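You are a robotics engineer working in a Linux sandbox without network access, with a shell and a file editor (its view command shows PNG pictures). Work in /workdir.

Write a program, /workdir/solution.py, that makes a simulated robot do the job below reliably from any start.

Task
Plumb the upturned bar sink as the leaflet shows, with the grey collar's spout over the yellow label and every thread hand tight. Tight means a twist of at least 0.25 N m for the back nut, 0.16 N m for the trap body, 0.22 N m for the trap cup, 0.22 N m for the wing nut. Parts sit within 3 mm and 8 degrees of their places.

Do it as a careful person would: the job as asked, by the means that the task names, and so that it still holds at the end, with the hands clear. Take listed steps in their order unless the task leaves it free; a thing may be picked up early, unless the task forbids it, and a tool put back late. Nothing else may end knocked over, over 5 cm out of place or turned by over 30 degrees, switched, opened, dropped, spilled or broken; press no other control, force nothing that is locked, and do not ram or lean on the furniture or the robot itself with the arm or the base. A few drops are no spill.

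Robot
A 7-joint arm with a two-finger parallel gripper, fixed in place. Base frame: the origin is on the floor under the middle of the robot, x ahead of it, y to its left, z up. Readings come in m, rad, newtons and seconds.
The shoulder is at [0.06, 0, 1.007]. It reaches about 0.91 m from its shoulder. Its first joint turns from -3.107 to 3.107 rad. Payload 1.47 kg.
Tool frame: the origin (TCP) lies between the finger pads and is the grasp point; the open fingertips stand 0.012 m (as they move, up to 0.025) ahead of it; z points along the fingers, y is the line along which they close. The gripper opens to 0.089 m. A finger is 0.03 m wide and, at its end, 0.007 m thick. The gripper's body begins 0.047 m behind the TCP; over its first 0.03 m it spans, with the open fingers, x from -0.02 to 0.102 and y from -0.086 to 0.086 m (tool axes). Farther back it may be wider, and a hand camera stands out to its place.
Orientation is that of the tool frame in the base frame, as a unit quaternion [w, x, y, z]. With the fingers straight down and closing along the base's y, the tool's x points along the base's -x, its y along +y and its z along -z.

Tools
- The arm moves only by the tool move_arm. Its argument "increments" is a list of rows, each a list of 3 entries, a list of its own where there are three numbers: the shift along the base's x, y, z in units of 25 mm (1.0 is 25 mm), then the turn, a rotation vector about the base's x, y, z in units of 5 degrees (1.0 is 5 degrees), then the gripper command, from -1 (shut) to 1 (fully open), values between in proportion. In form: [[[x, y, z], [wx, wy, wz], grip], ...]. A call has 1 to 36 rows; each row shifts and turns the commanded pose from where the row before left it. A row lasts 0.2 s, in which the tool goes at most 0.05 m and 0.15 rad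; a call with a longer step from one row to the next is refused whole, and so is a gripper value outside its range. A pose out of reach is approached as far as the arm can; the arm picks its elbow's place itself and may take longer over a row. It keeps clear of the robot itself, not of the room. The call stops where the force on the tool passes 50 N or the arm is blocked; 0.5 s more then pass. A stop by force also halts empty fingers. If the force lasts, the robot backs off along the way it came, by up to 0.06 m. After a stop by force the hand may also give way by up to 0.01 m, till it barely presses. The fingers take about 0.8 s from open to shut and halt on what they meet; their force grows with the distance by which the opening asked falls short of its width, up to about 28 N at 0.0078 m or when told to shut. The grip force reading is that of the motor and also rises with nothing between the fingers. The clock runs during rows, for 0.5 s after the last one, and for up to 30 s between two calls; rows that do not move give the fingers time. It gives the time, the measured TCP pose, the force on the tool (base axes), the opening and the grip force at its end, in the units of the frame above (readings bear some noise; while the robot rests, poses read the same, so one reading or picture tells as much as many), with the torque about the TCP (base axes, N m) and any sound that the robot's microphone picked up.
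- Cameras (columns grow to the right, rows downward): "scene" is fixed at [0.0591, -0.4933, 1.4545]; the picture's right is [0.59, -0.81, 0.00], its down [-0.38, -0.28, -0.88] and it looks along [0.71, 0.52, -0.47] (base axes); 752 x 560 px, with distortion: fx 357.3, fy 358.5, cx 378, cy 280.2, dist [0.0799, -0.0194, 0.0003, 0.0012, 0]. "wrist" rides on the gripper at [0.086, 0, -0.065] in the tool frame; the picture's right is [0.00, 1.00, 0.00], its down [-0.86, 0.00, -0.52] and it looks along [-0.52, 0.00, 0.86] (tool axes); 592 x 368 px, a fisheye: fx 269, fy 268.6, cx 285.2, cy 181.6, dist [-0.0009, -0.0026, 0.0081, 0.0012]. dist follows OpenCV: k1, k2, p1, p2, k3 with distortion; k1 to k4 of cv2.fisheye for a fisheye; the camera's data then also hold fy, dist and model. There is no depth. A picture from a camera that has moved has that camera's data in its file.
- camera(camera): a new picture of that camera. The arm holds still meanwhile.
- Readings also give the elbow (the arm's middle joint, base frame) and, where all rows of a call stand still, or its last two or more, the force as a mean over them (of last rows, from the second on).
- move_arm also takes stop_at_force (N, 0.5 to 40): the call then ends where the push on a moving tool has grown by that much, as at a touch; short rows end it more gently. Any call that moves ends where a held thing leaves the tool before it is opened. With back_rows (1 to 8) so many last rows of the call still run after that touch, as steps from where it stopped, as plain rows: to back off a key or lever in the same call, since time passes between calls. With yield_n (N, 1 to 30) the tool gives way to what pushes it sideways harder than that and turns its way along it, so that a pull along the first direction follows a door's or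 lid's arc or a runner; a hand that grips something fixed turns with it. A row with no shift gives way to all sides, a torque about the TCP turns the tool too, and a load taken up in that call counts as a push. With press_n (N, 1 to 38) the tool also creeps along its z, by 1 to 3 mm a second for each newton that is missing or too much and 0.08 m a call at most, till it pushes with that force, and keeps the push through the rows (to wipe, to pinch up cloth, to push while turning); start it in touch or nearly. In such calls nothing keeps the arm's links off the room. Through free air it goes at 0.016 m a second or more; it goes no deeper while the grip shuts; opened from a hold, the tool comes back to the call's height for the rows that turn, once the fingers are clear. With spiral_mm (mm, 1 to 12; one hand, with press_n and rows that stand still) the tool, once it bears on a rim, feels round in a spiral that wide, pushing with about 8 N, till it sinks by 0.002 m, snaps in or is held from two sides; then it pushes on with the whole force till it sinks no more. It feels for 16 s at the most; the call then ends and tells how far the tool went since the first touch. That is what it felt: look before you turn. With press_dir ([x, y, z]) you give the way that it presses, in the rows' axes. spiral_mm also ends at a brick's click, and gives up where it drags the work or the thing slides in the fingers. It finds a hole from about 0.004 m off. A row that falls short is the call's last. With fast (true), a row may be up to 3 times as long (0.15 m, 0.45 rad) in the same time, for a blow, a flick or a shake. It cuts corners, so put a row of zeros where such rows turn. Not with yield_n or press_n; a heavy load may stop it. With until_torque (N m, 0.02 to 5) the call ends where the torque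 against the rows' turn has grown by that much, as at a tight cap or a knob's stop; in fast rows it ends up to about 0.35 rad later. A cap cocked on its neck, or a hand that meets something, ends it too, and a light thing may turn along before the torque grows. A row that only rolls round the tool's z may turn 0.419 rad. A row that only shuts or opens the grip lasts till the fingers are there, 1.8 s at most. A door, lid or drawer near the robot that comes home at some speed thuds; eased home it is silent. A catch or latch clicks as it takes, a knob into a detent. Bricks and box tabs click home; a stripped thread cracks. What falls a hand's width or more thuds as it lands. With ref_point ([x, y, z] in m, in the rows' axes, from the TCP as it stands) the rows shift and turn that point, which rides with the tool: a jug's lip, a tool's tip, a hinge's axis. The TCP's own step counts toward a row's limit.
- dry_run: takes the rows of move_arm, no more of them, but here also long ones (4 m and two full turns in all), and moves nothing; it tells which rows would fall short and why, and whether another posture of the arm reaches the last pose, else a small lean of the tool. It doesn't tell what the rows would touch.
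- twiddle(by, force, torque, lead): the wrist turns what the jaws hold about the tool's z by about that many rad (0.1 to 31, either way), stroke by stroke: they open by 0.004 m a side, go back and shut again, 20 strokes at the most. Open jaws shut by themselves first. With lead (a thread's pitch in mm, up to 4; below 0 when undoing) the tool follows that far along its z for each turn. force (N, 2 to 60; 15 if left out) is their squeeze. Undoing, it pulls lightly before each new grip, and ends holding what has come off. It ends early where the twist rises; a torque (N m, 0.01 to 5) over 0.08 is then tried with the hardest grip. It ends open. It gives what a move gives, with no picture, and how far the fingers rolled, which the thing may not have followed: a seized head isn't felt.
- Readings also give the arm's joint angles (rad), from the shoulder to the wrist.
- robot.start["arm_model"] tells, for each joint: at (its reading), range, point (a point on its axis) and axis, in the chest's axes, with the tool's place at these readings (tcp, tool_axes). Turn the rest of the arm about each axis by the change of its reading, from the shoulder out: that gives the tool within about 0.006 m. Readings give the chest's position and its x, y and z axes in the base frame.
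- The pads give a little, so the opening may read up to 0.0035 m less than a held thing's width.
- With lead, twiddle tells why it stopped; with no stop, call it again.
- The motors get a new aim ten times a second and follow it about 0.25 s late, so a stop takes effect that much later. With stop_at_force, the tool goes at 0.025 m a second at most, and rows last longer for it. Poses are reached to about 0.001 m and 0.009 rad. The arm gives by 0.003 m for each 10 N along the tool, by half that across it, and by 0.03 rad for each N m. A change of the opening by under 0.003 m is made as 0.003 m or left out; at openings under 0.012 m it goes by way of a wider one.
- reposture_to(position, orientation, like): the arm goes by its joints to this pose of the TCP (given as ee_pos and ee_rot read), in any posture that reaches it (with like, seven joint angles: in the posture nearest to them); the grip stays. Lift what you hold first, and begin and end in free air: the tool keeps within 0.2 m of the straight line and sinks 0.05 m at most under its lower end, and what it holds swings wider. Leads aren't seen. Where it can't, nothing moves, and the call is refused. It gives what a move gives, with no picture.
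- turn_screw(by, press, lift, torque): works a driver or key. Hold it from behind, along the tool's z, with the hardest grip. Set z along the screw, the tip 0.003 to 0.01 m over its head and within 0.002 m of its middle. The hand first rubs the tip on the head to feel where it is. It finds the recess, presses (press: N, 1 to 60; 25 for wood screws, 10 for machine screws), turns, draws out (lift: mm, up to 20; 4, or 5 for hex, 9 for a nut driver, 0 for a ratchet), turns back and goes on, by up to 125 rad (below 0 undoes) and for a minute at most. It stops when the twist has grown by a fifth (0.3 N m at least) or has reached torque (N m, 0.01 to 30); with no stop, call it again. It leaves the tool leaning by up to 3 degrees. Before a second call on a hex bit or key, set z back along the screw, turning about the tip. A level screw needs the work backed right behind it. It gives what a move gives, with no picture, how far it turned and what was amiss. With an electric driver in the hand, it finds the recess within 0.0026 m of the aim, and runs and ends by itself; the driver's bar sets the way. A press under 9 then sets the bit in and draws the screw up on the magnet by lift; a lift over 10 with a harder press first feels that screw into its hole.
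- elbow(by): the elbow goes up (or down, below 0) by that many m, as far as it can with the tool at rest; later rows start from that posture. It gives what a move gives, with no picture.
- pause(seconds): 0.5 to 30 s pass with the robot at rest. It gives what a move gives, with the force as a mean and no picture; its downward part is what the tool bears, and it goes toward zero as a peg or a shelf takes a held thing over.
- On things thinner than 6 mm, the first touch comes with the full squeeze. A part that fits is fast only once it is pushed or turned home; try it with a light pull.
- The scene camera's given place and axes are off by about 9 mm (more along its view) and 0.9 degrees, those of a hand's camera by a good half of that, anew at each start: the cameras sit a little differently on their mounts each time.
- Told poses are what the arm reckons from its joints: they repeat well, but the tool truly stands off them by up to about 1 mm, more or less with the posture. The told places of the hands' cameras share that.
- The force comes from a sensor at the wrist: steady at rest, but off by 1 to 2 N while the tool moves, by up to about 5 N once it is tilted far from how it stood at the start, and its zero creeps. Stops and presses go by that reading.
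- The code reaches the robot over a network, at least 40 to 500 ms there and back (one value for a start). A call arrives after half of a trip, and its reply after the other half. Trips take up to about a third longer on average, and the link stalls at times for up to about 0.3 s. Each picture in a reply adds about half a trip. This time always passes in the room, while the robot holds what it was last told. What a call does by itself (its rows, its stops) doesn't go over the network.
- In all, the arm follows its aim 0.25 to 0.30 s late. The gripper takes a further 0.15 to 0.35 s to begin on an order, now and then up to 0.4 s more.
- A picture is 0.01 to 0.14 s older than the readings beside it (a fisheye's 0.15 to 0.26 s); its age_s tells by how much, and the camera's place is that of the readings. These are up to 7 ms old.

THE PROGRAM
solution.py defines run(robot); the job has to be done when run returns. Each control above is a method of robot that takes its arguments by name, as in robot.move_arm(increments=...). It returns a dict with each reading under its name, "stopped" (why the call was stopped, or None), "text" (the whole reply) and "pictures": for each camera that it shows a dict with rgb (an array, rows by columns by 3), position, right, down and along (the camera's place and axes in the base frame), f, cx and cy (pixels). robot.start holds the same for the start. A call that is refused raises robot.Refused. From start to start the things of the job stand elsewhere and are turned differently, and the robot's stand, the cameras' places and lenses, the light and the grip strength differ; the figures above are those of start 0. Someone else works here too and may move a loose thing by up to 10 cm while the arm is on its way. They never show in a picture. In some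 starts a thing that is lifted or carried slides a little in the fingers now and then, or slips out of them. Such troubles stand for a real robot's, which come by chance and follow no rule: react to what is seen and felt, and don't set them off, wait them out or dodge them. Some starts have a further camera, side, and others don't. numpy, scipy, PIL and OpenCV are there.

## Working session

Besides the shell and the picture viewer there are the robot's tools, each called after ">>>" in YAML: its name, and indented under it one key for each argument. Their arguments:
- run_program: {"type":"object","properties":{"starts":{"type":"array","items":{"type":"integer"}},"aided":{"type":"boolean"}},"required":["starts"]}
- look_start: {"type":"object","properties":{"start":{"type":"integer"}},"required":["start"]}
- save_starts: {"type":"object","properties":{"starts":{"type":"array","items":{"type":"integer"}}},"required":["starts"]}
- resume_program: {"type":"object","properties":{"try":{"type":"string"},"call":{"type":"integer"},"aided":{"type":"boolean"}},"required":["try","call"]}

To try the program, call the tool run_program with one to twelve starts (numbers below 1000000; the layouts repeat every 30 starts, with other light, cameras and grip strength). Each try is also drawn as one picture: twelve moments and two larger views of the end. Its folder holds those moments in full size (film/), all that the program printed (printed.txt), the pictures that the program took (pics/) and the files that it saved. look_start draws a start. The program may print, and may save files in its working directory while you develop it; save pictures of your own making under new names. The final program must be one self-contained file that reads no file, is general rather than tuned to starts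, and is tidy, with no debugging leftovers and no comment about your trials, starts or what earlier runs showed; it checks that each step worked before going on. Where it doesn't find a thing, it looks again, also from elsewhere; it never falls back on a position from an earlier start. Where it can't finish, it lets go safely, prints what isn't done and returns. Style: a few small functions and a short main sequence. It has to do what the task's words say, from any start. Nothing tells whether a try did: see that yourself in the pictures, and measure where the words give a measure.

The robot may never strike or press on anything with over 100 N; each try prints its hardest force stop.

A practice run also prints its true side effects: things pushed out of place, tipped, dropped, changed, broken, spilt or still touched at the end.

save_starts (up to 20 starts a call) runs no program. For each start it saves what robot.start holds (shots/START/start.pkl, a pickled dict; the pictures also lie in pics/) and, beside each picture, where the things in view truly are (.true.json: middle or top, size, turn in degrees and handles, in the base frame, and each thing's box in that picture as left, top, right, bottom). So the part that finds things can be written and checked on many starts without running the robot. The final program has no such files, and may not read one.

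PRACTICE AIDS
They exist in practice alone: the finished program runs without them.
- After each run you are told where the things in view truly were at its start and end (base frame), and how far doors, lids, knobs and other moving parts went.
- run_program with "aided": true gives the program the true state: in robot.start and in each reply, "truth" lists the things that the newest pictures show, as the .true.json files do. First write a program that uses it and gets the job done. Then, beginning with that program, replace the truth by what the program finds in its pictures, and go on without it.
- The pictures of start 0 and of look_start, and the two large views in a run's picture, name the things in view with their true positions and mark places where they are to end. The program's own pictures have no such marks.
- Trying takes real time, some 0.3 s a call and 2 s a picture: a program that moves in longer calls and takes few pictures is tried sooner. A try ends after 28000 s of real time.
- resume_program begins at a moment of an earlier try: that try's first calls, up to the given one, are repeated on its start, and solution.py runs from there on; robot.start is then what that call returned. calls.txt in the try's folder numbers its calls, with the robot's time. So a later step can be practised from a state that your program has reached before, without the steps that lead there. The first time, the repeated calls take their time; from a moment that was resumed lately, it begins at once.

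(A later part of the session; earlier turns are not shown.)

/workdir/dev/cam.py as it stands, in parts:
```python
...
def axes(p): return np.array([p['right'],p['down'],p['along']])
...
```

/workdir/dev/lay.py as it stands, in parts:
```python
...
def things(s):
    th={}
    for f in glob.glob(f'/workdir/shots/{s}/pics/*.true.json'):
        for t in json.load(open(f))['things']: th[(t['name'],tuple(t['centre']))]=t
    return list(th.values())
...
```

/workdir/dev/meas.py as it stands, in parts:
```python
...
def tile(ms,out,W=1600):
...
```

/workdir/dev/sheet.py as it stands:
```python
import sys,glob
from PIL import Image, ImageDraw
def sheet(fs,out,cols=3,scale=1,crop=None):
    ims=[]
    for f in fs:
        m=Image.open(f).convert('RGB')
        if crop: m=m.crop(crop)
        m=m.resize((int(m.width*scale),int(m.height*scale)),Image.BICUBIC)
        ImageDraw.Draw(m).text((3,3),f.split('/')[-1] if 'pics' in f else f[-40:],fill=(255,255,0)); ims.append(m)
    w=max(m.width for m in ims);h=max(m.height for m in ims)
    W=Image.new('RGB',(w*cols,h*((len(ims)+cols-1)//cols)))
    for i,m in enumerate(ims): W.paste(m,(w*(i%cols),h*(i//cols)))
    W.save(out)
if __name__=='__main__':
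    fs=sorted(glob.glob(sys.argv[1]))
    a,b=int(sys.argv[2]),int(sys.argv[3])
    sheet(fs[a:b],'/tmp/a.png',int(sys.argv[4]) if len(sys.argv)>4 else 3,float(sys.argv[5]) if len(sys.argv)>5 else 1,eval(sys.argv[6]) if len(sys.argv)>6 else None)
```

View /tmp/a.png

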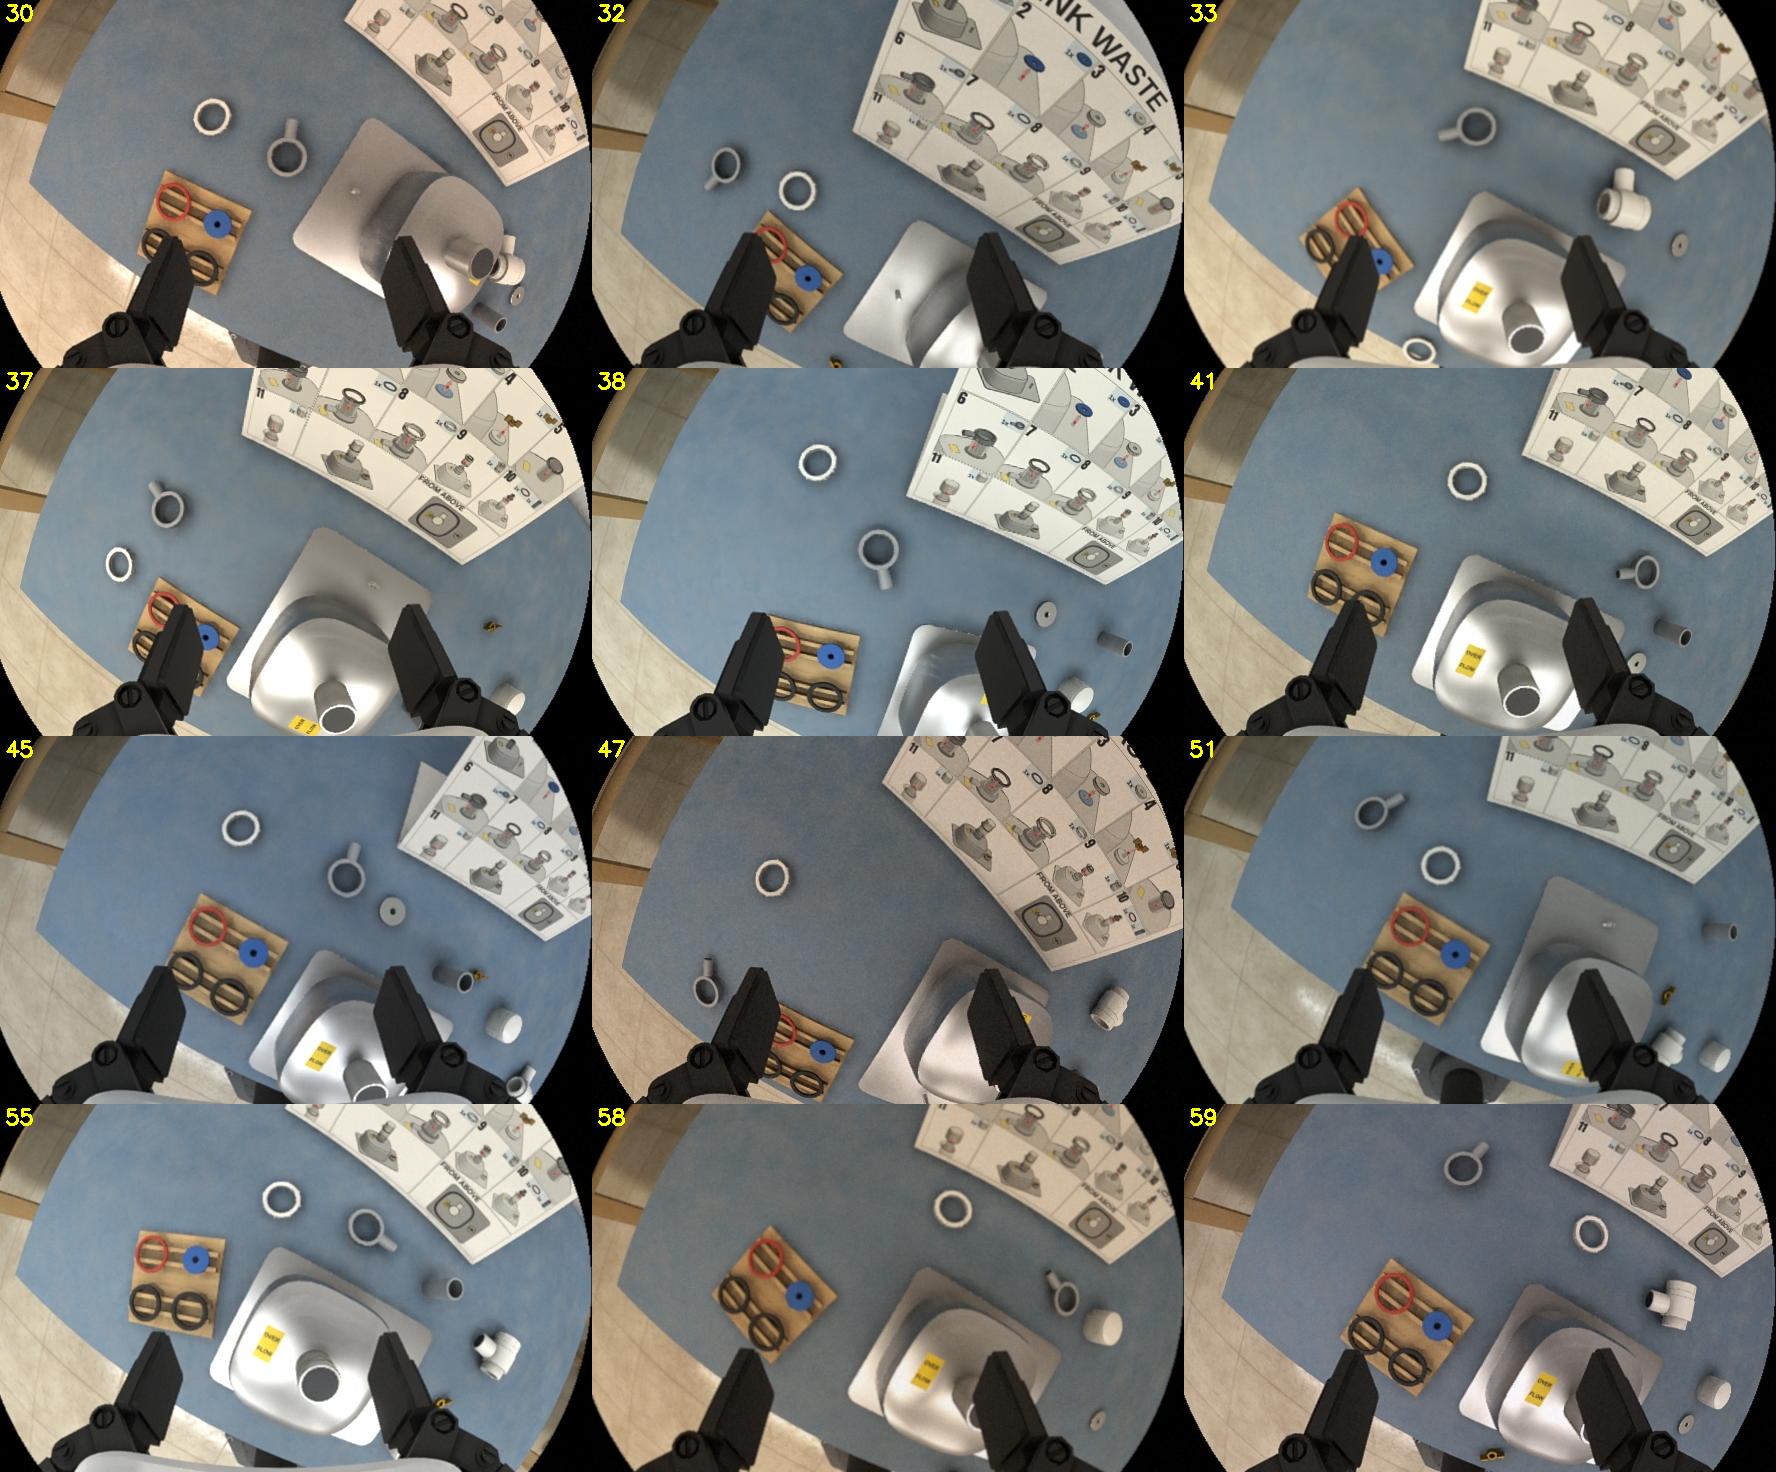

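```bash
cd /workdir && for n in 007 008 009 010 011 012 013 014 015; do echo "#### $n"; sed -n '/^def run/,$p' runs/${n}_start1/solution.py | cut -c1-220; done | head -190
```

```text
#### 007
def run(robot):
    a=A(robot)
    a.rep([0.45,0.2,1.0],down(0),[0.4,-0.3,0,1.8,0,1.5,0.4])
    stud=np.array([0.4763,0.1277])
    a.via([0.476,0.4596,0.80],1.555,w=0.054); a.fine()
    a.z(0.754+tip(0.042),step=0.01); a.pic()
    a.grip(0.040); a.pic()
    a.z(0.80,step=0.01,tag='up'); a.truth('blue washer')
    a.via([*stud,0.805],-1.545); a.fine(); a.truth('blue washer')
    a.z(0.743+tip(0.042),step=0.002,stop_at_force=4,tag='down'); a.truth('blue washer')
    a.grip(0.054); a.z(0.81,step=0.01); a.truth('blue washer','bar sink')
    a.via([0.6089,-0.0935,0.80],-1.0,w=0.056,z=0.88); a.fine()
    a.z(0.742+tip(0.044),step=0.01); a.grip(0.036); a.pic()
    a.z(0.80,step=0.01,tag='up'); a.truth('clamp disc')
    a.via([*stud,0.805],-1.545,z=0.85); a.fine(); a.truth('clamp disc')
    a.z(0.743+tip(0.042),step=0.002,stop_at_force=4,tag='down'); a.truth('clamp disc')
    a.grip(0.056); a.z(0.81,step=0.01); a.truth('blue washer','bar sink','clamp disc')
    a.via([0.479,-0.0475,0.80],np.radians(82-180),w=0.034,z=0.85); a.fine(); a.pic()
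    a.z(0.743+tip(0.02),step=0.01); a.grip(0.0); a.pic()
    a.z(0.80,step=0.01,tag='up'); a.truth('wing nut')
    a.via([*stud,0.81],-1.545,z=0.83); a.fine(); a.truth('wing nut')
    a.z(0.77,step=0.002,stop_at_force=4,tag='down'); a.truth('wing nut')
#### 008
def run(robot):
    a=A(robot,0.0)
    Z=np.array([0,0,1.]); O=np.zeros(3)
    for i in range(3):
        a.rows(O,Z*0.5,2,1,'ccw',press_n=4); a.truth('wing nut')
    for i in range(6):
        a.rows(O,-Z*np.pi/6,2,1,'cw',press_n=4); a.truth('wing nut')
    for k in range(3):
        a.grip(0.056); a.truth('wing nut')
        a.rows(O,Z*np.pi,8,1,'back'); a.grip(0.0); a.truth('wing nut')
        a.rows(O,-Z*np.pi,10,1,'cw',press_n=2,until_torque=0.15); a.truth('wing nut','bar sink')
#### 009
def run(robot):
    a=A(robot,0.0)
    Z=np.array([0,0,1.]); O=np.zeros(3); stud=np.array([0.4763,0.1277])
    a.rows(O,O,8,0,'press',press_n=4); a.truth('wing nut')
    a.rows(O,-Z*1.1,4,1,'cw',press_n=3); a.truth('wing nut')
    z=a.p[2]+0.009; y0=-1.545-1.1+np.pi
    a.grip(0.026); a.z(z+0.014)
    for k in range(16):
        a.go([*stud,z+0.014],down(y0-1.5),w=0.016); a.go([*stud,z+0.014],down(y0)); a.go([*stud,z],step=0.007,tag='in')
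        a.grip(0.0)
        r=a.rows(-Z*0.000625,-Z*np.pi,16,0,'cw',until_torque=0.08); a.truth('wing nut','bar sink')
        if r['stopped']: break
        z-=0.000625
        a.grip(0.016,''); a.z(z+0.014)
    for i in range(14):
        a.rows(O,-Z*0.04,1,2,'more')
        if abs(a.s['torque'][2])>0.36: break
    a.truth('wing nut','bar sink','blue washer','clamp disc')
    a.grip(0.016); a.z(0.83); a.truth('wing nut','bar sink')
    a.go([*stud,0.83],down(-1.5)); a.go([*stud,0.83],down(0)); a.go([*(stud+[0,-0.03]),0.83],down(1.596),w=0.0); 
    a.z(0.775,step=0.002,stop_at_force=3,tag='cam')
    a.z(0.83); a.go([*(stud+[0.03,0.0]),0.83])
    a.z(0.775,step=0.002,stop_at_force=3,tag='cam')
#### 010
def run(robot):
    a=A(robot,0.0)
    Z=np.array([0,0,1.]); O=np.zeros(3); stud=np.array([0.476,0.1277])
    a.z(0.83); z=0.796; y0=np.radians(39)
    for k in range(4):
        a.go([*stud,z+0.014],down(y0-0.7),w=0.016); a.go([*stud,z+0.014],down(y0)); a.go([*stud,z],step=0.007,tag='in')
        a.grip(0.0)
        for i in range(20):
            a.rows(O,-Z*np.pi/20,1,2,'more')
            if abs(a.s['torque'][2])>0.1: break
        a.truth('wing nut')
        if abs(a.s['torque'][2])>0.1: break
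        a.grip(0.016,''); a.z(z+0.014)
    for i in range(24):
        a.rows(O,-Z*0.03,1,2,'fin')
        if abs(a.s['torque'][2])>0.36: break
    a.truth('wing nut','bar sink','blue washer','clamp disc')
    a.grip(0.016); a.z(0.83); a.truth('wing nut','bar sink')
    a.go([*stud,0.83],down(0)); a.go([*(stud+[0,-0.02]),0.83],down(1.596),w=0.0); a.z(0.81)
    a.go([*(stud+[0,0.02]),0.81],step=0.002,stop_at_force=2.5,tag='cam'); a.truth('bar sink')
    a.go([*(stud+[0,-0.02]),0.81])
#### 011
def run(robot):
    a=A(robot,0.0)
    Z=np.array([0,0,1.]); O=np.zeros(3); stud=np.array([0.476,0.1277]); tail=np.array([0.4727,0.2729])
    a.z(0.83); z=0.795; y0=np.radians(39)
    for k in range(3):
        a.go([*stud,z+0.012],down(y0),w=0.013); a.go([*stud,z],step=0.006,tag='in')
        for i in range(23):
            a.rows(O,-Z*0.15,1,0,'more')
            if abs(a.s['torque'][2])>0.1: break
        a.truth('wing nut')
        if abs(a.s['torque'][2])>0.1: break
        a.z(z+0.012); a.go([*stud,z+0.012],down(y0-1.5))
    for i in range(24):
        a.rows(O,-Z*0.03,1,0,'fin')
        if abs(a.s['torque'][2])>0.36: break
    a.truth('wing nut','bar sink','blue washer','clamp disc')
    a.rows(O,Z*0.2,2); a.z(0.83); a.truth('wing nut','bar sink')
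    a.via([0.402,0.5375,0.80],1.555,w=0.068)
    a.z(0.754+tip(0.058),step=0.01); a.pic()
    a.grip(0.056); a.pic()
    a.z(0.80,step=0.01,tag='up'); a.truth('black gasket')
    a.via([*tail,0.925],0.8); a.fine(); a.truth('black gasket')
    a.z(0.841+tip(0.058),step=0.002,stop_at_force=3,tag='down'); a.truth('black gasket')
    a.grip(0.068); a.z(0.93,step=0.02); a.truth('black gasket','bar sink')
#### 012
def run(robot):
    a=A(robot)
    Z=np.array([0,0,1.]); O=np.zeros(3); tail=np.array([0.4727,0.2729])
    a.rep([0.45,0.3,1.0],down(0),[0.4,-0.3,0,1.8,0,1.5,0.4])
    a.via([0.402,0.5375,0.80],1.555,w=0.068)
    a.z(0.754+tip(0.058),step=0.01); a.pic()
    for w in (0.055,0.052,0.049,0.04,0.0):
        a.grip(w); a.pic()
    a.grip(0.068); a.pic(); a.grip(0.054)
    a.z(0.80,step=0.01,tag='up'); a.truth('black gasket')
    a.via([*tail,0.925],0.8); a.truth('black gasket')
    a.z(0.841+tip(0.058),step=0.002,stop_at_force=3,tag='down'); a.truth('black gasket')
    a.grip(0.068); a.z(0.93,step=0.02); a.truth('black gasket','bar sink')
#### 013
def run(robot):
    a=A(robot)
    Z=np.array([0,0,1.]); O=np.zeros(3); tail=np.array([0.4727,0.2729])
    a.rep([0.45,0.3,1.0],down(0),[0.4,-0.3,0,1.8,0,1.5,0.4])
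    for src,off in (([0.402,0.5375],0),([0.4005,0.4615],0.002)):
        a.via([*src,0.80],1.555,w=0.068,z=0.93)
        a.z(0.753+tip(0.048),step=0.01)
        a.grip(0.048); a.pic()
        a.z(0.80,step=0.01,tag='up'); a.truth('black gasket')
        a.via([*(tail+[off,0]),0.925],0.8,z=0.93); a.truth('black gasket')
        a.z(0.896-0.003+tip(0.048),step=0.002,tag='down'); a.truth('black gasket')
        a.grip(0.062); a.truth('black gasket')
        a.z(0.93,step=0.02); a.go([*tail,0.93],w=0.048); a.truth('black gasket')
        a.z(0.843+tip(0.048),step=0.003,stop_at_force=3,tag='push'); a.truth('black gasket')
        a.z(0.93,step=0.02); a.truth('black gasket','bar sink')
#### 014
def run(robot):
    a=A(robot,w=0.048)
    tail=np.array([0.4727,0.2729])
    a.go([*tail,0.925],w=0.051,hold=2,tag='above')
    for f in (5,10,15,25):
        a.z(0.846+tip(0.051),step=0.003,stop_at_force=f,tag='push %d'%f); a.truth('black gasket')
    a.z(0.93,step=0.02); a.truth('black gasket','bar sink')
#### 015
def run(robot):
    a=A(robot,w=0.048)
    tail=np.array([0.4727,0.2729])
    a.go([*tail,0.925],w=0.051,hold=2,tag='above')
    for f in (5,10,15,25):
        a.z(0.846+tip(0.051),step=0.003,stop_at_force=f,tag='push %d'%f); a.truth('black gasket')
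    a.z(0.93,step=0.02); a.truth('black gasket','bar sink')
```

```bash
cd /workdir && python3 - <<'E'
import sys,pickle,numpy as np
sys.path.insert(0,'dev')
from lay import things
for s in range(30):
    o=[]
    for t in things(s):
        c=np.array(t['centre'][:2]); y=np.radians(t['yaw']); u=np.array([np.cos(y),np.sin(y)])
        r=lambda c: np.hypot(c[0]-.06,c[1])
        if t['name']=='bar sink': o.insert(0,f"tail {r(c-.035*u):.2f} stud {r(c+.11*u):.2f} yaw {t['yaw']:.0f}")
        elif t['name']=='overflow collar': o.append(f"col {r(c+.014*u):.2f}")
        elif r(c)>0.62: o.append(f"{t['name'].split()[-1]} {r(c):.2f}")
    print(s,' | '.join(o))
E
```

```text
0 tail 0.61 stud 0.66 yaw 85 | col 0.70 | seal 0.65 | disc 0.64 | nut 0.77 | body 0.66
1 tail 0.50 stud 0.44 yaw -89 | gasket 0.64 | col 0.80 | seal 0.68 | nut 0.72 | cup 0.72
2 tail 0.44 stud 0.49 yaw 87 | col 0.72 | nut 0.65
3 tail 0.50 stud 0.47 yaw -90 | col 0.74 | seal 0.63 | disc 0.67 | body 0.68
4 tail 0.51 stud 0.46 yaw -88 | col 0.72 | seal 0.65 | disc 0.63 | nut 0.73
5 tail 0.45 stud 0.42 yaw -90 | col 0.65 | tube 0.64 | nut 0.76
6 tail 0.56 stud 0.58 yaw 94 | col 0.75 | tube 0.67 | seal 0.67 | cup 0.63
7 tail 0.49 stud 0.62 yaw -2 | col 0.74 | nut 0.69 | nut 0.64
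8 tail 0.43 stud 0.29 yaw -167 | col 0.66 | tube 0.66 | nut 0.79
9 tail 0.41 stud 0.55 yaw 1 | col 0.74 | tube 0.62
10 tail 0.51 stud 0.38 yaw 179 | col 0.65 | nut 0.78
11 tail 0.51 stud 0.48 yaw -87 | gasket 0.64 | col 0.68 | seal 0.70 | washer 0.65 | nut 0.76 | rest 0.64
12 tail 0.48 stud 0.43 yaw -90 | gasket 0.65 | col 0.70 | seal 0.71 | washer 0.66 | nut 0.67
13 tail 0.43 stud 0.56 yaw -7 | gasket 0.64 | col 0.74 | seal 0.68 | washer 0.62 | disc 0.67 | nut 0.73 | cup 0.66
14 tail 0.48 stud 0.43 yaw -86 | gasket 0.65 | col 0.84 | seal 0.69 | washer 0.63 | nut 0.72
15 tail 0.47 stud 0.45 yaw -93 | col 0.72 | tube 0.62 | seal 0.66 | disc 0.69 | nut 0.80 | cup 0.62 | nut 0.66
16 tail 0.45 stud 0.46 yaw -78 | gasket 0.64 | col 0.68 | tube 0.69 | seal 0.68 | nut 0.80 | cup 0.63 | nut 0.62 | rest 0.63
17 tail 0.50 stud 0.36 yaw -180 | col 0.60 | nut 0.73 | body 0.67
18 tail 0.54 stud 0.50 yaw -90 | gasket 0.62 | col 0.77 | tube 0.78 | seal 0.68 | washer 0.63 | disc 0.70 | nut 0.86 | cup 0.68 | nut 0.71
19 tail 0.49 stud 0.63 yaw 3 | gasket 0.67 | col 0.79 | seal 0.71 | washer 0.66 | nut 0.76 | cup 0.71 | nut 0.71
20 tail 0.51 stud 0.45 yaw -97 | gasket 0.65 | col 0.79 | seal 0.70 | washer 0.64 | nut 0.86 | cup 0.69 | nut 0.65 | rest 0.64
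21 tail 0.54 stud 0.68 yaw 6 | col 0.84 | tube 0.79 | seal 0.65 | nut 0.74 | cup 0.65 | nut 0.63
22 tail 0.61 stud 0.48 yaw 166 | gasket 0.63 | col 0.78 | gasket 0.63 | seal 0.70 | washer 0.70 | disc 0.67 | nut 0.86 | rest 0.66
23 tail 0.47 stud 0.45 yaw -91 | col 0.70 | tube 0.64 | nut 0.66 | body 0.62
24 tail 0.46 stud 0.44 yaw -90 | col 0.72 | tube 0.65 | disc 0.63 | nut 0.81
25 tail 0.57 stud 0.52 yaw -90 | gasket 0.66 | col 0.75 | gasket 0.63 | tube 0.70 | seal 0.73 | washer 0.70 | nut 0.78 | body 0.66
26 tail 0.51 stud 0.44 yaw -86 | gasket 0.70 | col 0.81 | gasket 0.63 | tube 0.65 | seal 0.73 | washer 0.66 | nut 0.80
27 tail 0.53 stud 0.49 yaw -90 | gasket 0.64 | col 0.86 | seal 0.70 | nut 0.82
28 tail 0.55 stud 0.53 yaw -91 | gasket 0.68 | col 0.72 | seal 0.72 | washer 0.66 | nut 0.78 | cup 0.72
29 tail 0.53 stud 0.52 yaw -90 | col 0.83 | seal 0.66 | nut 0.76 | body 0.71 | cup 0.66
```

```bash
cd /workdir && cat > dev/data.py <<'E'
import pickle,glob,numpy as np
def load():
    D={}
    for f in sorted(glob.glob('/workdir/runs/028_start*/data.pkl')):
        d=pickle.load(open(f,'rb')); T={}
        for r in d['survey']+d['calib']:
            for t in r['truth']: T[(t['name'],tuple(t['centre']))]=t
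        d['T']=list(T.values()); d['pics']=[r['pictures']['wrist'] for r in d['survey']+d['calib']]
        D[int(f.split('start')[1].split('/')[0])]=d
    return D
def unit(a): return np.array([np.cos(a),np.sin(a)])
def poses(d):
    P={}
    for t in d['T']:
        c=np.array(t['centre'][:2]); y=np.radians(t['yaw']); n=t['name']
        if n=='bar sink': c=c-0.035*unit(y)
        if n=='overflow collar': c=c+0.014*unit(y); y+=np.pi
        if n in P: n+='2'
        P[n]=np.r_[c,y]
    return P
E
cat > dev/t1.py <<'E'
from data import *
import cv2
D=load()
for s,d in D.items():
    o=[]
    for p in d['pics']:
        m=p['rgb'].reshape(-1,3).astype(float); k=(m[:,2]>1.12*m[:,0])&(m[:,2]>50)
        o.append(np.median(m[k],0).astype(int))
    print(s,*o[:9],len(d['T']))
E
cd dev && python3 t1.py
```

```text
30 [116 124 133] [108 116 129] [101 109 118] [104 112 118] [106 114 121] [ 92  99 105] [102 110 116] [ 96 103 115] [ 92  99 106] 14
32 [105 117 125] [ 98 110 117] [100 114 123] [ 98 111 119] [ 96 108 116] [100 113 122] [ 94 106 114] [109 122 130] [ 97 110 119] 14
33 [110 121 126] [124 138 144] [102 114 119] [108 121 127] [108 119 124] [110 122 128] [107 119 124] [114 126 132] [100 111 116] 14
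37 [116 130 135] [108 120 126] [120 135 142] [111 125 132] [115 127 134] [ 99 110 116] [110 123 130] [112 124 130] [119 133 139] 14
38 [121 141 154] [125 146 160] [104 123 136] [122 145 159] [111 129 142] [112 131 144] [108 127 140] [114 134 146] [119 141 155] 14
41 [113 128 135] [119 135 142] [113 130 138] [102 117 125] [105 119 127] [109 124 132] [ 98 112 119] [104 118 124] [107 121 129] 14
45 [ 99 116 133] [103 121 139] [ 99 118 135] [ 99 119 137] [ 99 117 135] [ 94 111 128] [ 87 103 118] [ 99 116 132] [ 83  98 114] 14
47 [100 108 114] [100 108 115] [ 98 106 112] [ 93 100 107] [ 93 100 107] [ 98 106 112] [102 111 118] [109 117 125] [ 92 100 106] 14
51 [ 99 116 128] [ 97 113 125] [ 97 115 127] [101 120 134] [ 89 105 117] [ 90 107 118] [ 87 102 114] [ 95 111 123] [ 96 113 126] 14
55 [114 131 143] [110 126 138] [108 124 138] [104 121 134] [118 135 150] [105 120 133] [109 126 139] [110 126 138] [103 119 131] 14
58 [85 93 99] [ 55  78 109] [ 89  97 102] [85 93 99] [ 69  86 106] [ 88  97 101] [ 89  97 100] [ 60  86 126] [ 82  90 100] 14
59 [114 122 132] [115 123 134] [103 111 122] [ 97 106 117] [ 97 104 114] [100 107 117] [ 96 104 113] [114 122 133] [105 114 124] 14
```

```bash
cd /workdir/dev && cat > t1.py <<'E'
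from data import *
from cam import project
import cv2
D=load()
for s,d in D.items():
    p=d['pics'][4]; m=cv2.blur(p['rgb'],(7,7))
    print(s,m[40,200],m[100,100],m[30,150],m[60,280],'std',p['rgb'][30:50,190:210].reshape(-1,3).std(0).round(1), 'finger', m[330,130])
print([t for t in D[30]['T'] if t['name'] not in ()][-3:])
E
python3 t1.py
```

```text
30 [113 117 120] [120 127 131] [114 119 122] [110 114 117] std [3.9 2.6 2. ] finger [43 39 35]
32 [ 92 103 110] [101 114 122] [ 91 102 110] [86 95 99] std [2.4 1.8 1.7] finger [12 12 11]
33 [103 115 120] [122 135 140] [102 117 124] [128 132 128] std [2.2 1.4 1.2] finger [40 38 34]
37 [109 122 128] [124 141 151] [117 129 135] [175 166 145] std [2.8 2.  1.7] finger [30 29 27]
38 [112 130 142] [122 143 156] [110 128 141] [106 126 138] std [2.4 1.7 1.2] finger [21 22 21]
41 [101 116 123] [116 132 140] [ 98 116 126] [ 96 114 122] std [2.3 1.8 1.9] finger [40 39 36]
45 [104 119 134] [106 125 144] [100 117 133] [ 99 116 133] std [2.4 1.8 1.4] finger [29 29 30]
47 [ 94  99 103] [106 112 118] [ 93 100 104] [88 95 98] std [2.9 2.4 2.5] finger [35 32 28]
51 [ 90 107 120] [ 95 114 129] [ 92 109 121] [ 90 105 115] std [2.9 1.9 1.4] finger [23 24 23]
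55 [113 132 148] [131 151 165] [125 141 154] [121 136 148] std [2.2 1.8 1.8] finger [34 34 32]
58 [100 104 103] [105 110 112] [102 105 105] [ 96 101 100] std [4.  2.8 1.9] finger [30 27 23]
59 [105 109 117] [106 115 126] [100 106 116] [56 59 65] std [2.6 2.1 1.9] finger [35 33 32]
[{'name': 'wing nut', 'centre': [0.483, -0.233, 0.75], 'size': [0.04, 0.018, 0.02], 'yaw': 23.0, 'tilt': 0, 'foot_top_z': [0.74, 0.76]}, {'name': 'seal rest', 'centre': [0.502, 0.404, 0.748], 'size': [0.15, 0.15, 0.016], 'yaw': -86.0, 'tilt': 0, 'foot_top_z': [0.74, 0.756]}, {'name': 'waste leaflet', 'centre': [0.971, 0.126, 0.873], 'size': [0.42, 0.193, 0.265], 'yaw': -104.0, 'tilt': 0, 'foot_top_z': [0.74, 1.005]}]
```

```bash
cd /workdir/dev && cat > t1.py <<'E'
from data import *
from meas import tile
import cv2
D=load(); ms=[]
for s in (30,38,47,58):
    p=D[s]['pics'][4]; m=cv2.GaussianBlur(p['rgb'].astype(np.float32),(0,0),1.0)+4; l=np.log(m)
    ref=np.median(l[20:120,80:200].reshape(-1,3),0); l=l-ref
    f=lambda a,k: np.repeat(np.clip(128+a*k,0,255).astype(np.uint8)[...,None],3,2)
    ms+=[f(l.mean(2),150),f(l[...,0]-l[...,2],500),f(l[...,1]-(l[...,0]+l[...,2])/2,1500)]
tile(ms,'/tmp/a.png',1800)
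E
python3 t1.py
```

```text
(no output)
```

View /tmp/a.png

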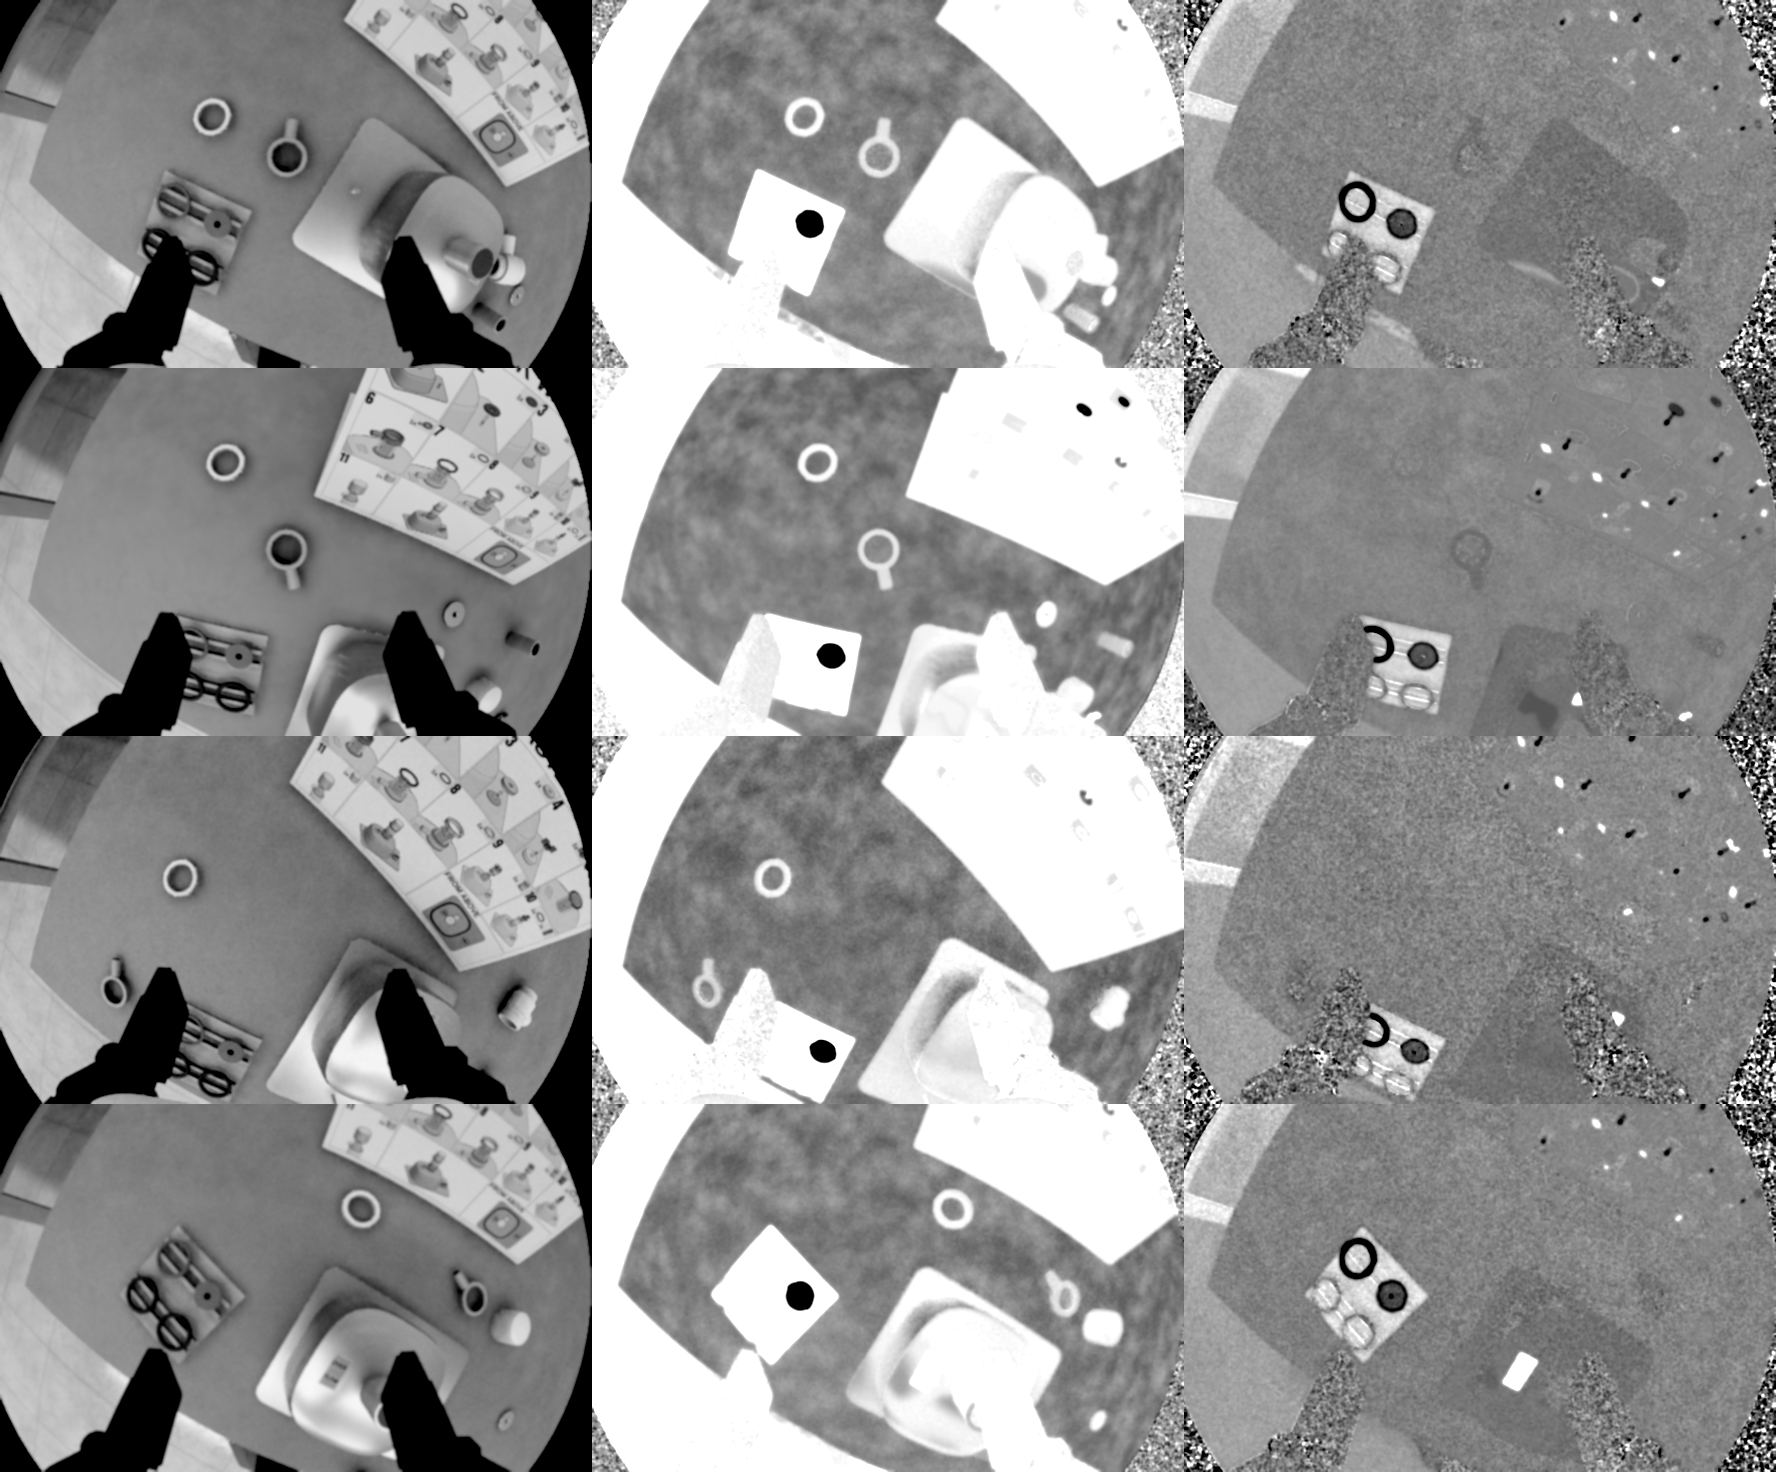

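```bash
cd /workdir && ls runs/007_start1/pics/*.png | wc -l; python3 - <<'E'
import sys,glob
sys.path.insert(0,'dev')
from sheet import sheet
fs=sorted(glob.glob('runs/007_start1/pics/*wrist.png'))
print(fs)
sheet(fs[1:25],'/tmp/a.png',5,1.2,(140,60,440,368))
E
```

```text
18
['runs/007_start1/pics/000_wrist.png', 'runs/007_start1/pics/010_wrist.png', 'runs/007_start1/pics/012_wrist.png', 'runs/007_start1/pics/015_wrist.png', 'runs/007_start1/pics/025_wrist.png', 'runs/007_start1/pics/028_wrist.png', 'runs/007_start1/pics/031_wrist.png', 'runs/007_start1/pics/042_wrist.png', 'runs/007_start1/pics/044_wrist.png', 'runs/007_start1/pics/050_wrist.png', 'runs/007_start1/pics/053_wrist.png', 'runs/007_start1/pics/056_wrist.png', 'runs/007_start1/pics/064_wrist.png', 'runs/007_start1/pics/068_wrist.png', 'runs/007_start1/pics/070_wrist.png', 'runs/007_start1/pics/079_wrist.png', 'runs/007_start1/pics/081_wrist.png']
```

View /tmp/a.png

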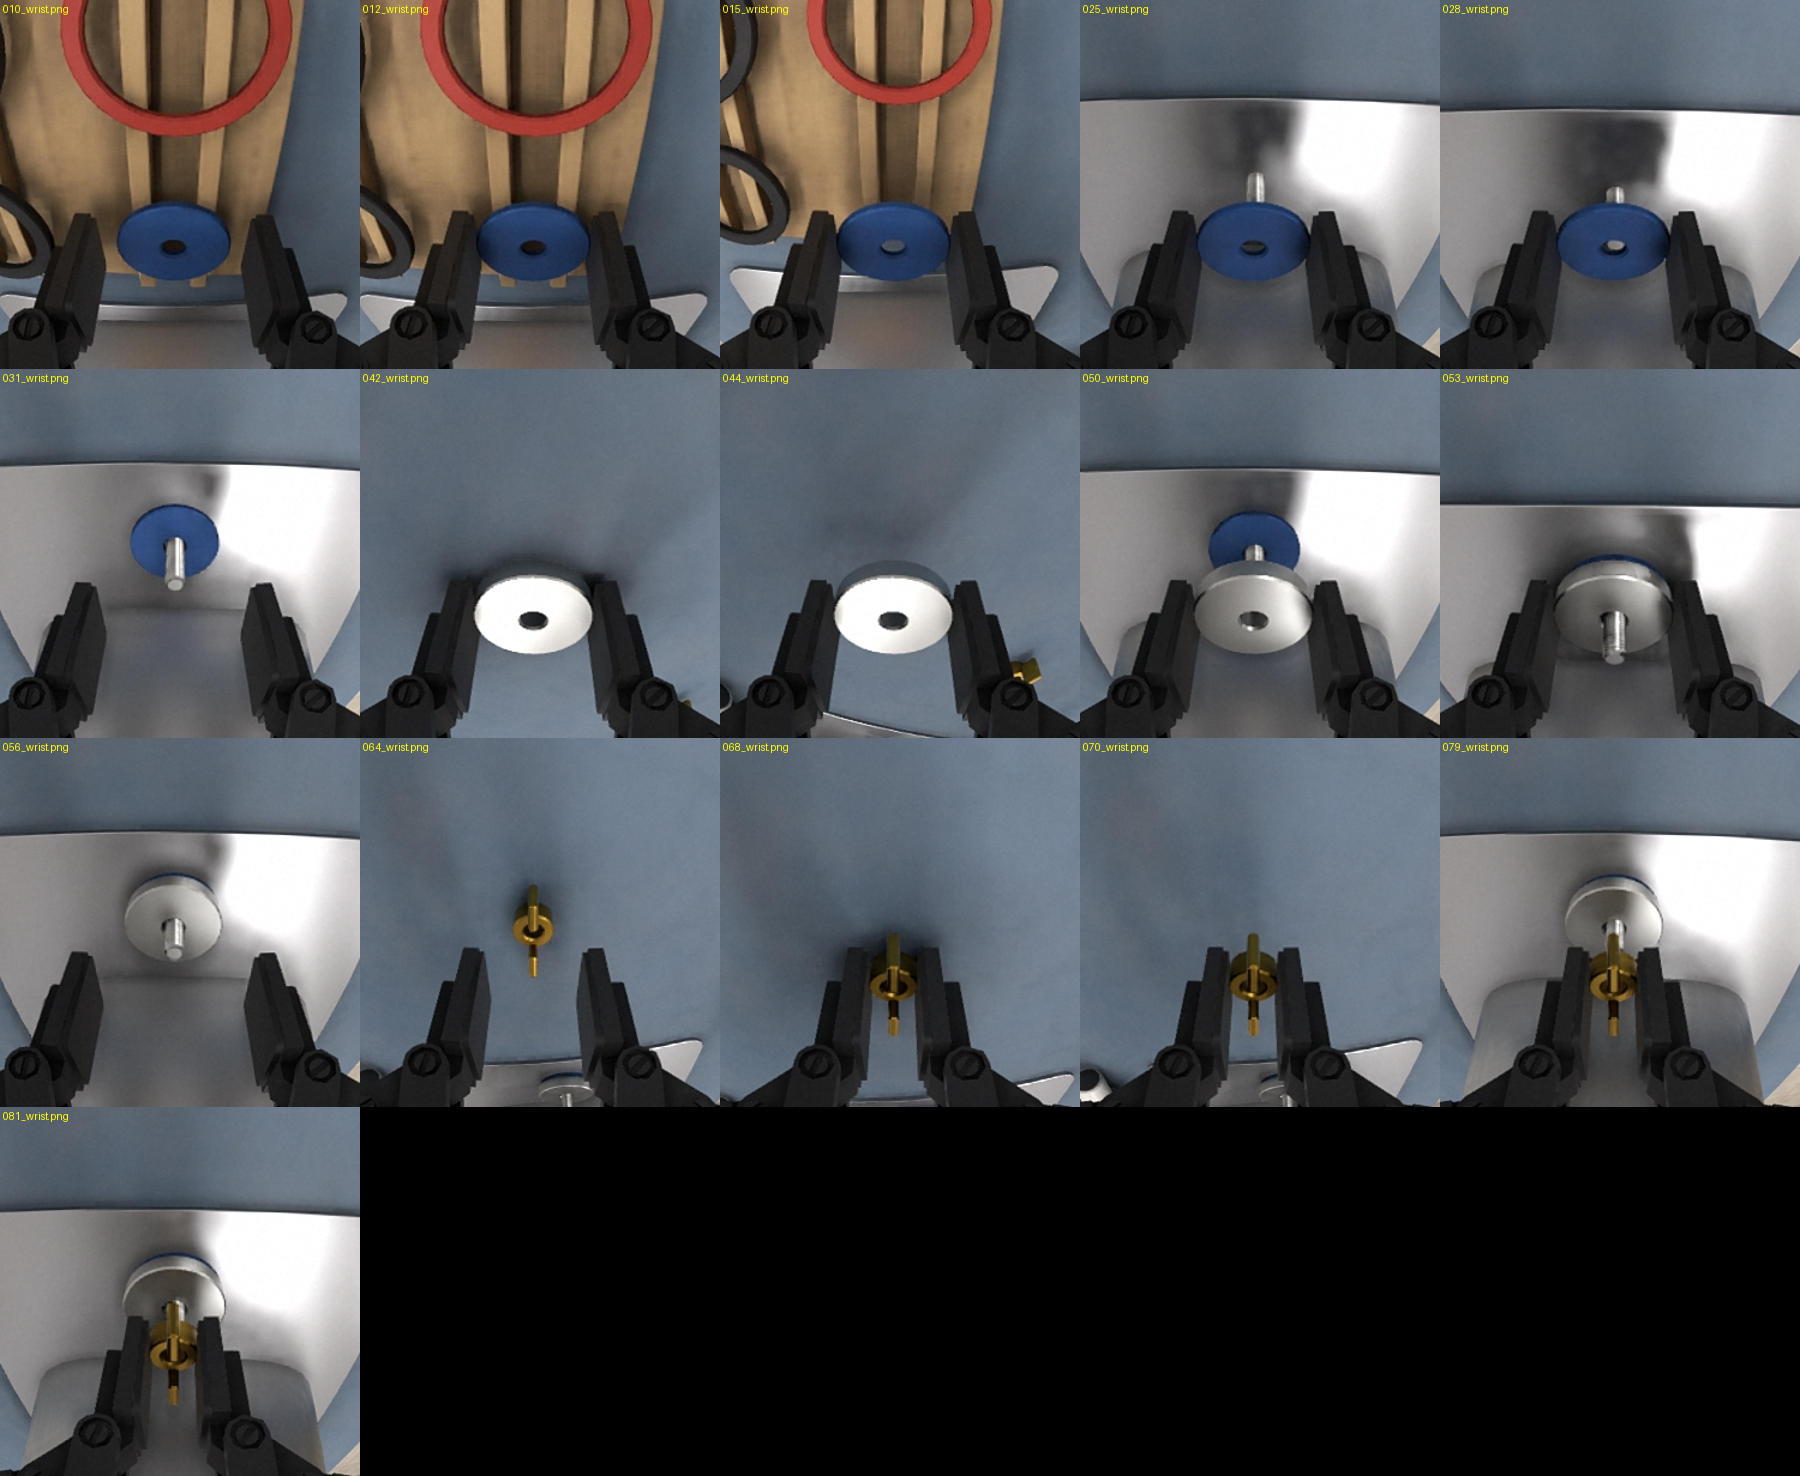

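```bash
cd /workdir/dev && cat > v0.py <<'E'
import cv2, numpy as np
from scipy.optimize import least_squares
from scipy.spatial.transform import Rotation as Rot
def spin(a): return Rot.from_rotvec([0,0,a]).as_matrix()
class View:
    def __init__(self, picture, mount):
        self.picture = picture
        self.rgb = cv2.GaussianBlur(np.asarray(picture["rgb"], np.float32), (0, 0), 0.6)
        self.remount(mount)
    def remount(self, mount):
        told = Rot.from_matrix(np.array([self.picture[k] for k in ("right", "down", "along")]).T)
        self.eye = np.array(self.picture["position"]) + told.apply(mount[:3])
        self.axes = (told * Rot.from_rotvec(mount[3:])).as_matrix()
    def project(self, X):
        c, pic = (X - self.eye) @ self.axes, self.picture
        r = np.hypot(c[..., 0], c[..., 1]) + 1e-9
        t = np.arctan2(r, c[..., 2])
        s = t * np.polyval([*pic["dist"][::-1], 1.0], t * t) / r
        return pic["f"] * s * c[..., 0] + pic["cx"], pic["fy"] * s * c[..., 1] + pic["cy"]
    def sample(self, X, image=None):
        u, v = self.project(X)
        return cv2.remap(self.rgb if image is None else image, u.astype(np.float32), v.astype(np.float32), cv2.INTER_LINEAR, borderValue=(np.nan,) * 3)
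def circle(r,z,n=60):
    a=np.linspace(0,2*np.pi,n,endpoint=False); N=np.c_[np.cos(a),np.sin(a),0*a]; return np.hstack([r*N+[0,0,z],N])
def line(a,b,z,n=30):
    a,b=np.array(a),np.array(b); d=(b-a)/np.linalg.norm(b-a); P=np.linspace(a,b,n)
    return np.c_[P,np.full(n,z),np.tile([d[1],-d[0],0],(n,1))]
def edges(view,P,N,reach):
    s=np.linspace(-reach,reach,61)
    h=0.8*np.linalg.norm(P-view.eye,axis=1)[:,None,None]/view.picture['f']
    X=P[:,None]+N[:,None]*s[:,None]
    G=np.nan_to_num(np.linalg.norm(view.sample(X+h*N[:,None])-view.sample(X-h*N[:,None]),axis=-1))
    i=G.argmax(1)
    return P+N*s[i,None],(i>0)&(i<len(s)-1)&(G.max(1)>10)
E
cat > t2.py <<'E'
from data import *
from v0 import *
from meas import tile
D=load()
def outline(g):
    r,zt,x0,x1,hy,zf,l0,l1,lw,zl=g
    return [circle(r,zt),line((x0+.03,-hy),(x1-.03,-hy),zf),line((x1,-hy+.03),(x1,hy-.03),zf),line((x1-.03,hy),(x0+.03,hy),zf),line((x0,hy-.03),(x0,-hy+.03),zf),
      line((l0+.002,-lw),(l1-.002,-lw),zl,8),line((l1,-lw+.002),(l1,lw-.002),zl,12),line((l1-.002,lw),(l0+.002,lw),zl,8),line((l0,lw-.002),(l0,-lw+.002),zl,12)]
g0=np.array([.018,.896,-.115,.185,.115,.744,-.069,-.047,.02,.84])
def world(o,pose): R=spin(pose[2]); return o[:,:3]@R.T+[*pose[:2],0],o[:,3:]@R.T
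res={}
for s,d in D.items():
    pose=poses(d)['bar sink']; x=np.r_[np.zeros(6),pose,g0]; V=[View(p,x[:6]) for p in d['pics'][7:]]
    for it,reach in enumerate((.012,.005,.004,.003,.002,.0015)):
        o=np.vstack(outline(x[9:])); E=[]
        for v in V:
            v.remount(x[:6]); P,N=world(o,x[6:9]); X,ok=edges(v,P,N,reach*(1 if it else 0.8))
            idx=np.arange(len(P)); 
            ok&=(idx<60)|(idx>=180)|(np.sum((P-v.eye)*N,1)>0)
            if it<1: ok&=(idx<60)|(idx>=180)
            E.append(((X-v.eye)@v.axes,ok))
        free=np.ones(len(x),bool)
        if it<3: free[9:]=False
        def f(y):
            z=x.copy(); z[free]=y; P,N=world(np.vstack(outline(z[9:])),z[6:9]); out=[]
            for v,(ray,ok) in zip(V,E):
                v.remount(z[:6]); w=ray@v.axes.T; X=v.eye+w*((P[:,2]-v.eye[2])/w[:,2])[:,None]
                out.append((np.sum((X-P)*N,1)*269/np.linalg.norm(P-v.eye,axis=1))[ok])
            return np.concatenate(out+[z[:3]*100,z[3:6]*50,(z[[10]]-.896)*3e4])
        r=least_squares(f,x[free],loss='cauchy',f_scale=reach*200,x_scale=0.001); x[free]=r.x
    print(s,np.round(x[:6]*1000,1),'dpose',np.round((x[6:9]-pose)*[1000,1000,57.3],1),np.round(x[9:]*1000,1),'med',np.median(np.abs(r.fun)).round(2))
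    res[s]=x
pickle.dump(res,open('cal.pkl','wb'))
E
time python3 t2.py
```

```text
30 [-0.1  0.2 -3.6  0.5 -7.5  1.3] dpose [-0.4 -0.4  0.3] [  17.8  896.  -114.9  185.4  115.5  741.6  -69.1  -47.1   19.9  840.2] med 0.19
32 [ 3.9  1.3 -0.3 -6.5 -2.2  7.2] dpose [-0.1 -0.3 -0.1] [  17.7  896.  -114.4  183.7  114.6  743.9  -68.9  -47.    20.   840.4] med 0.2
33 [ 0.1 -0.3 -7.   0.7 -1.3  1. ] dpose [ 0.1  0.5 -0.2] [  17.7  896.  -115.   185.3  115.   742.5  -69.   -47.2   20.   840.1] med 0.19
37 [-6.1  0.3 -3.7  4.8  4.7 -7.8] dpose [ 0.9 -0.1  0.3] [  17.7  896.  -114.5  184.9  114.8  742.7  -68.6  -47.    19.8  840. ] med 0.19
38 [-0.8 -3.4  1.7 -9.4  2.1  5.3] dpose [ 0.3 -0.2 -0.6] [  17.8  896.  -114.6  184.2  114.4  743.3  -68.9  -46.9   20.   840.3] med 0.16
41 [  0.5   0.9  -3.8 -10.4  -0.5   9.7] dpose [-0.3 -0.  -0.1] [  17.8  896.  -114.5  184.7  114.6  743.2  -68.9  -47.    20.   840.2] med 0.19
45 [ 2.   3.4 -3.1  7.5 10.   3. ] dpose [-0.4  0.   0.4] [  17.7  896.  -115.   184.7  114.9  742.3  -69.   -47.    19.9  840.2] med 0.19
47 [ 1.3  1.2 -3.2 -6.7  3.5 -6.2] dpose [-0.5 -0.1  0.3] [  17.8  896.  -114.1  184.3  114.2  744.2  -68.8  -46.8   20.   840.2] med 0.18
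51 [-3.4  1.3 -4.7  1.1  0.1 -5.8] dpose [1.  0.1 0.4] [  17.6  896.  -114.1  184.7  114.5  743.3  -68.2  -46.8   19.6  840. ] med 0.19
55 [ 5.   3.3 -4.8  0.2  4.2  4.1] dpose [-0.2  0.3 -0.1] [  17.7  896.  -114.9  184.9  114.7  742.7  -68.9  -47.    19.9  840.3] med 0.17
58 [ 1.6 -1.9  6.4  3.3  1.6 -7. ] dpose [-0.2  0.6 -0.3] [  17.7  896.  -114.9  185.5  115.1  742.2  -69.   -46.9   19.9  840. ] med 0.22
59 [-2.1 -1.7  5.4  2.7 -9.1  1.6] dpose [-0.6 -0.2 -0.3] [  17.8  896.  -115.   184.8  114.9  742.5  -69.   -47.1   19.9  840.6] med 0.23
real	0m6.538s
user	0m11.215s
sys	0m0.248s
```

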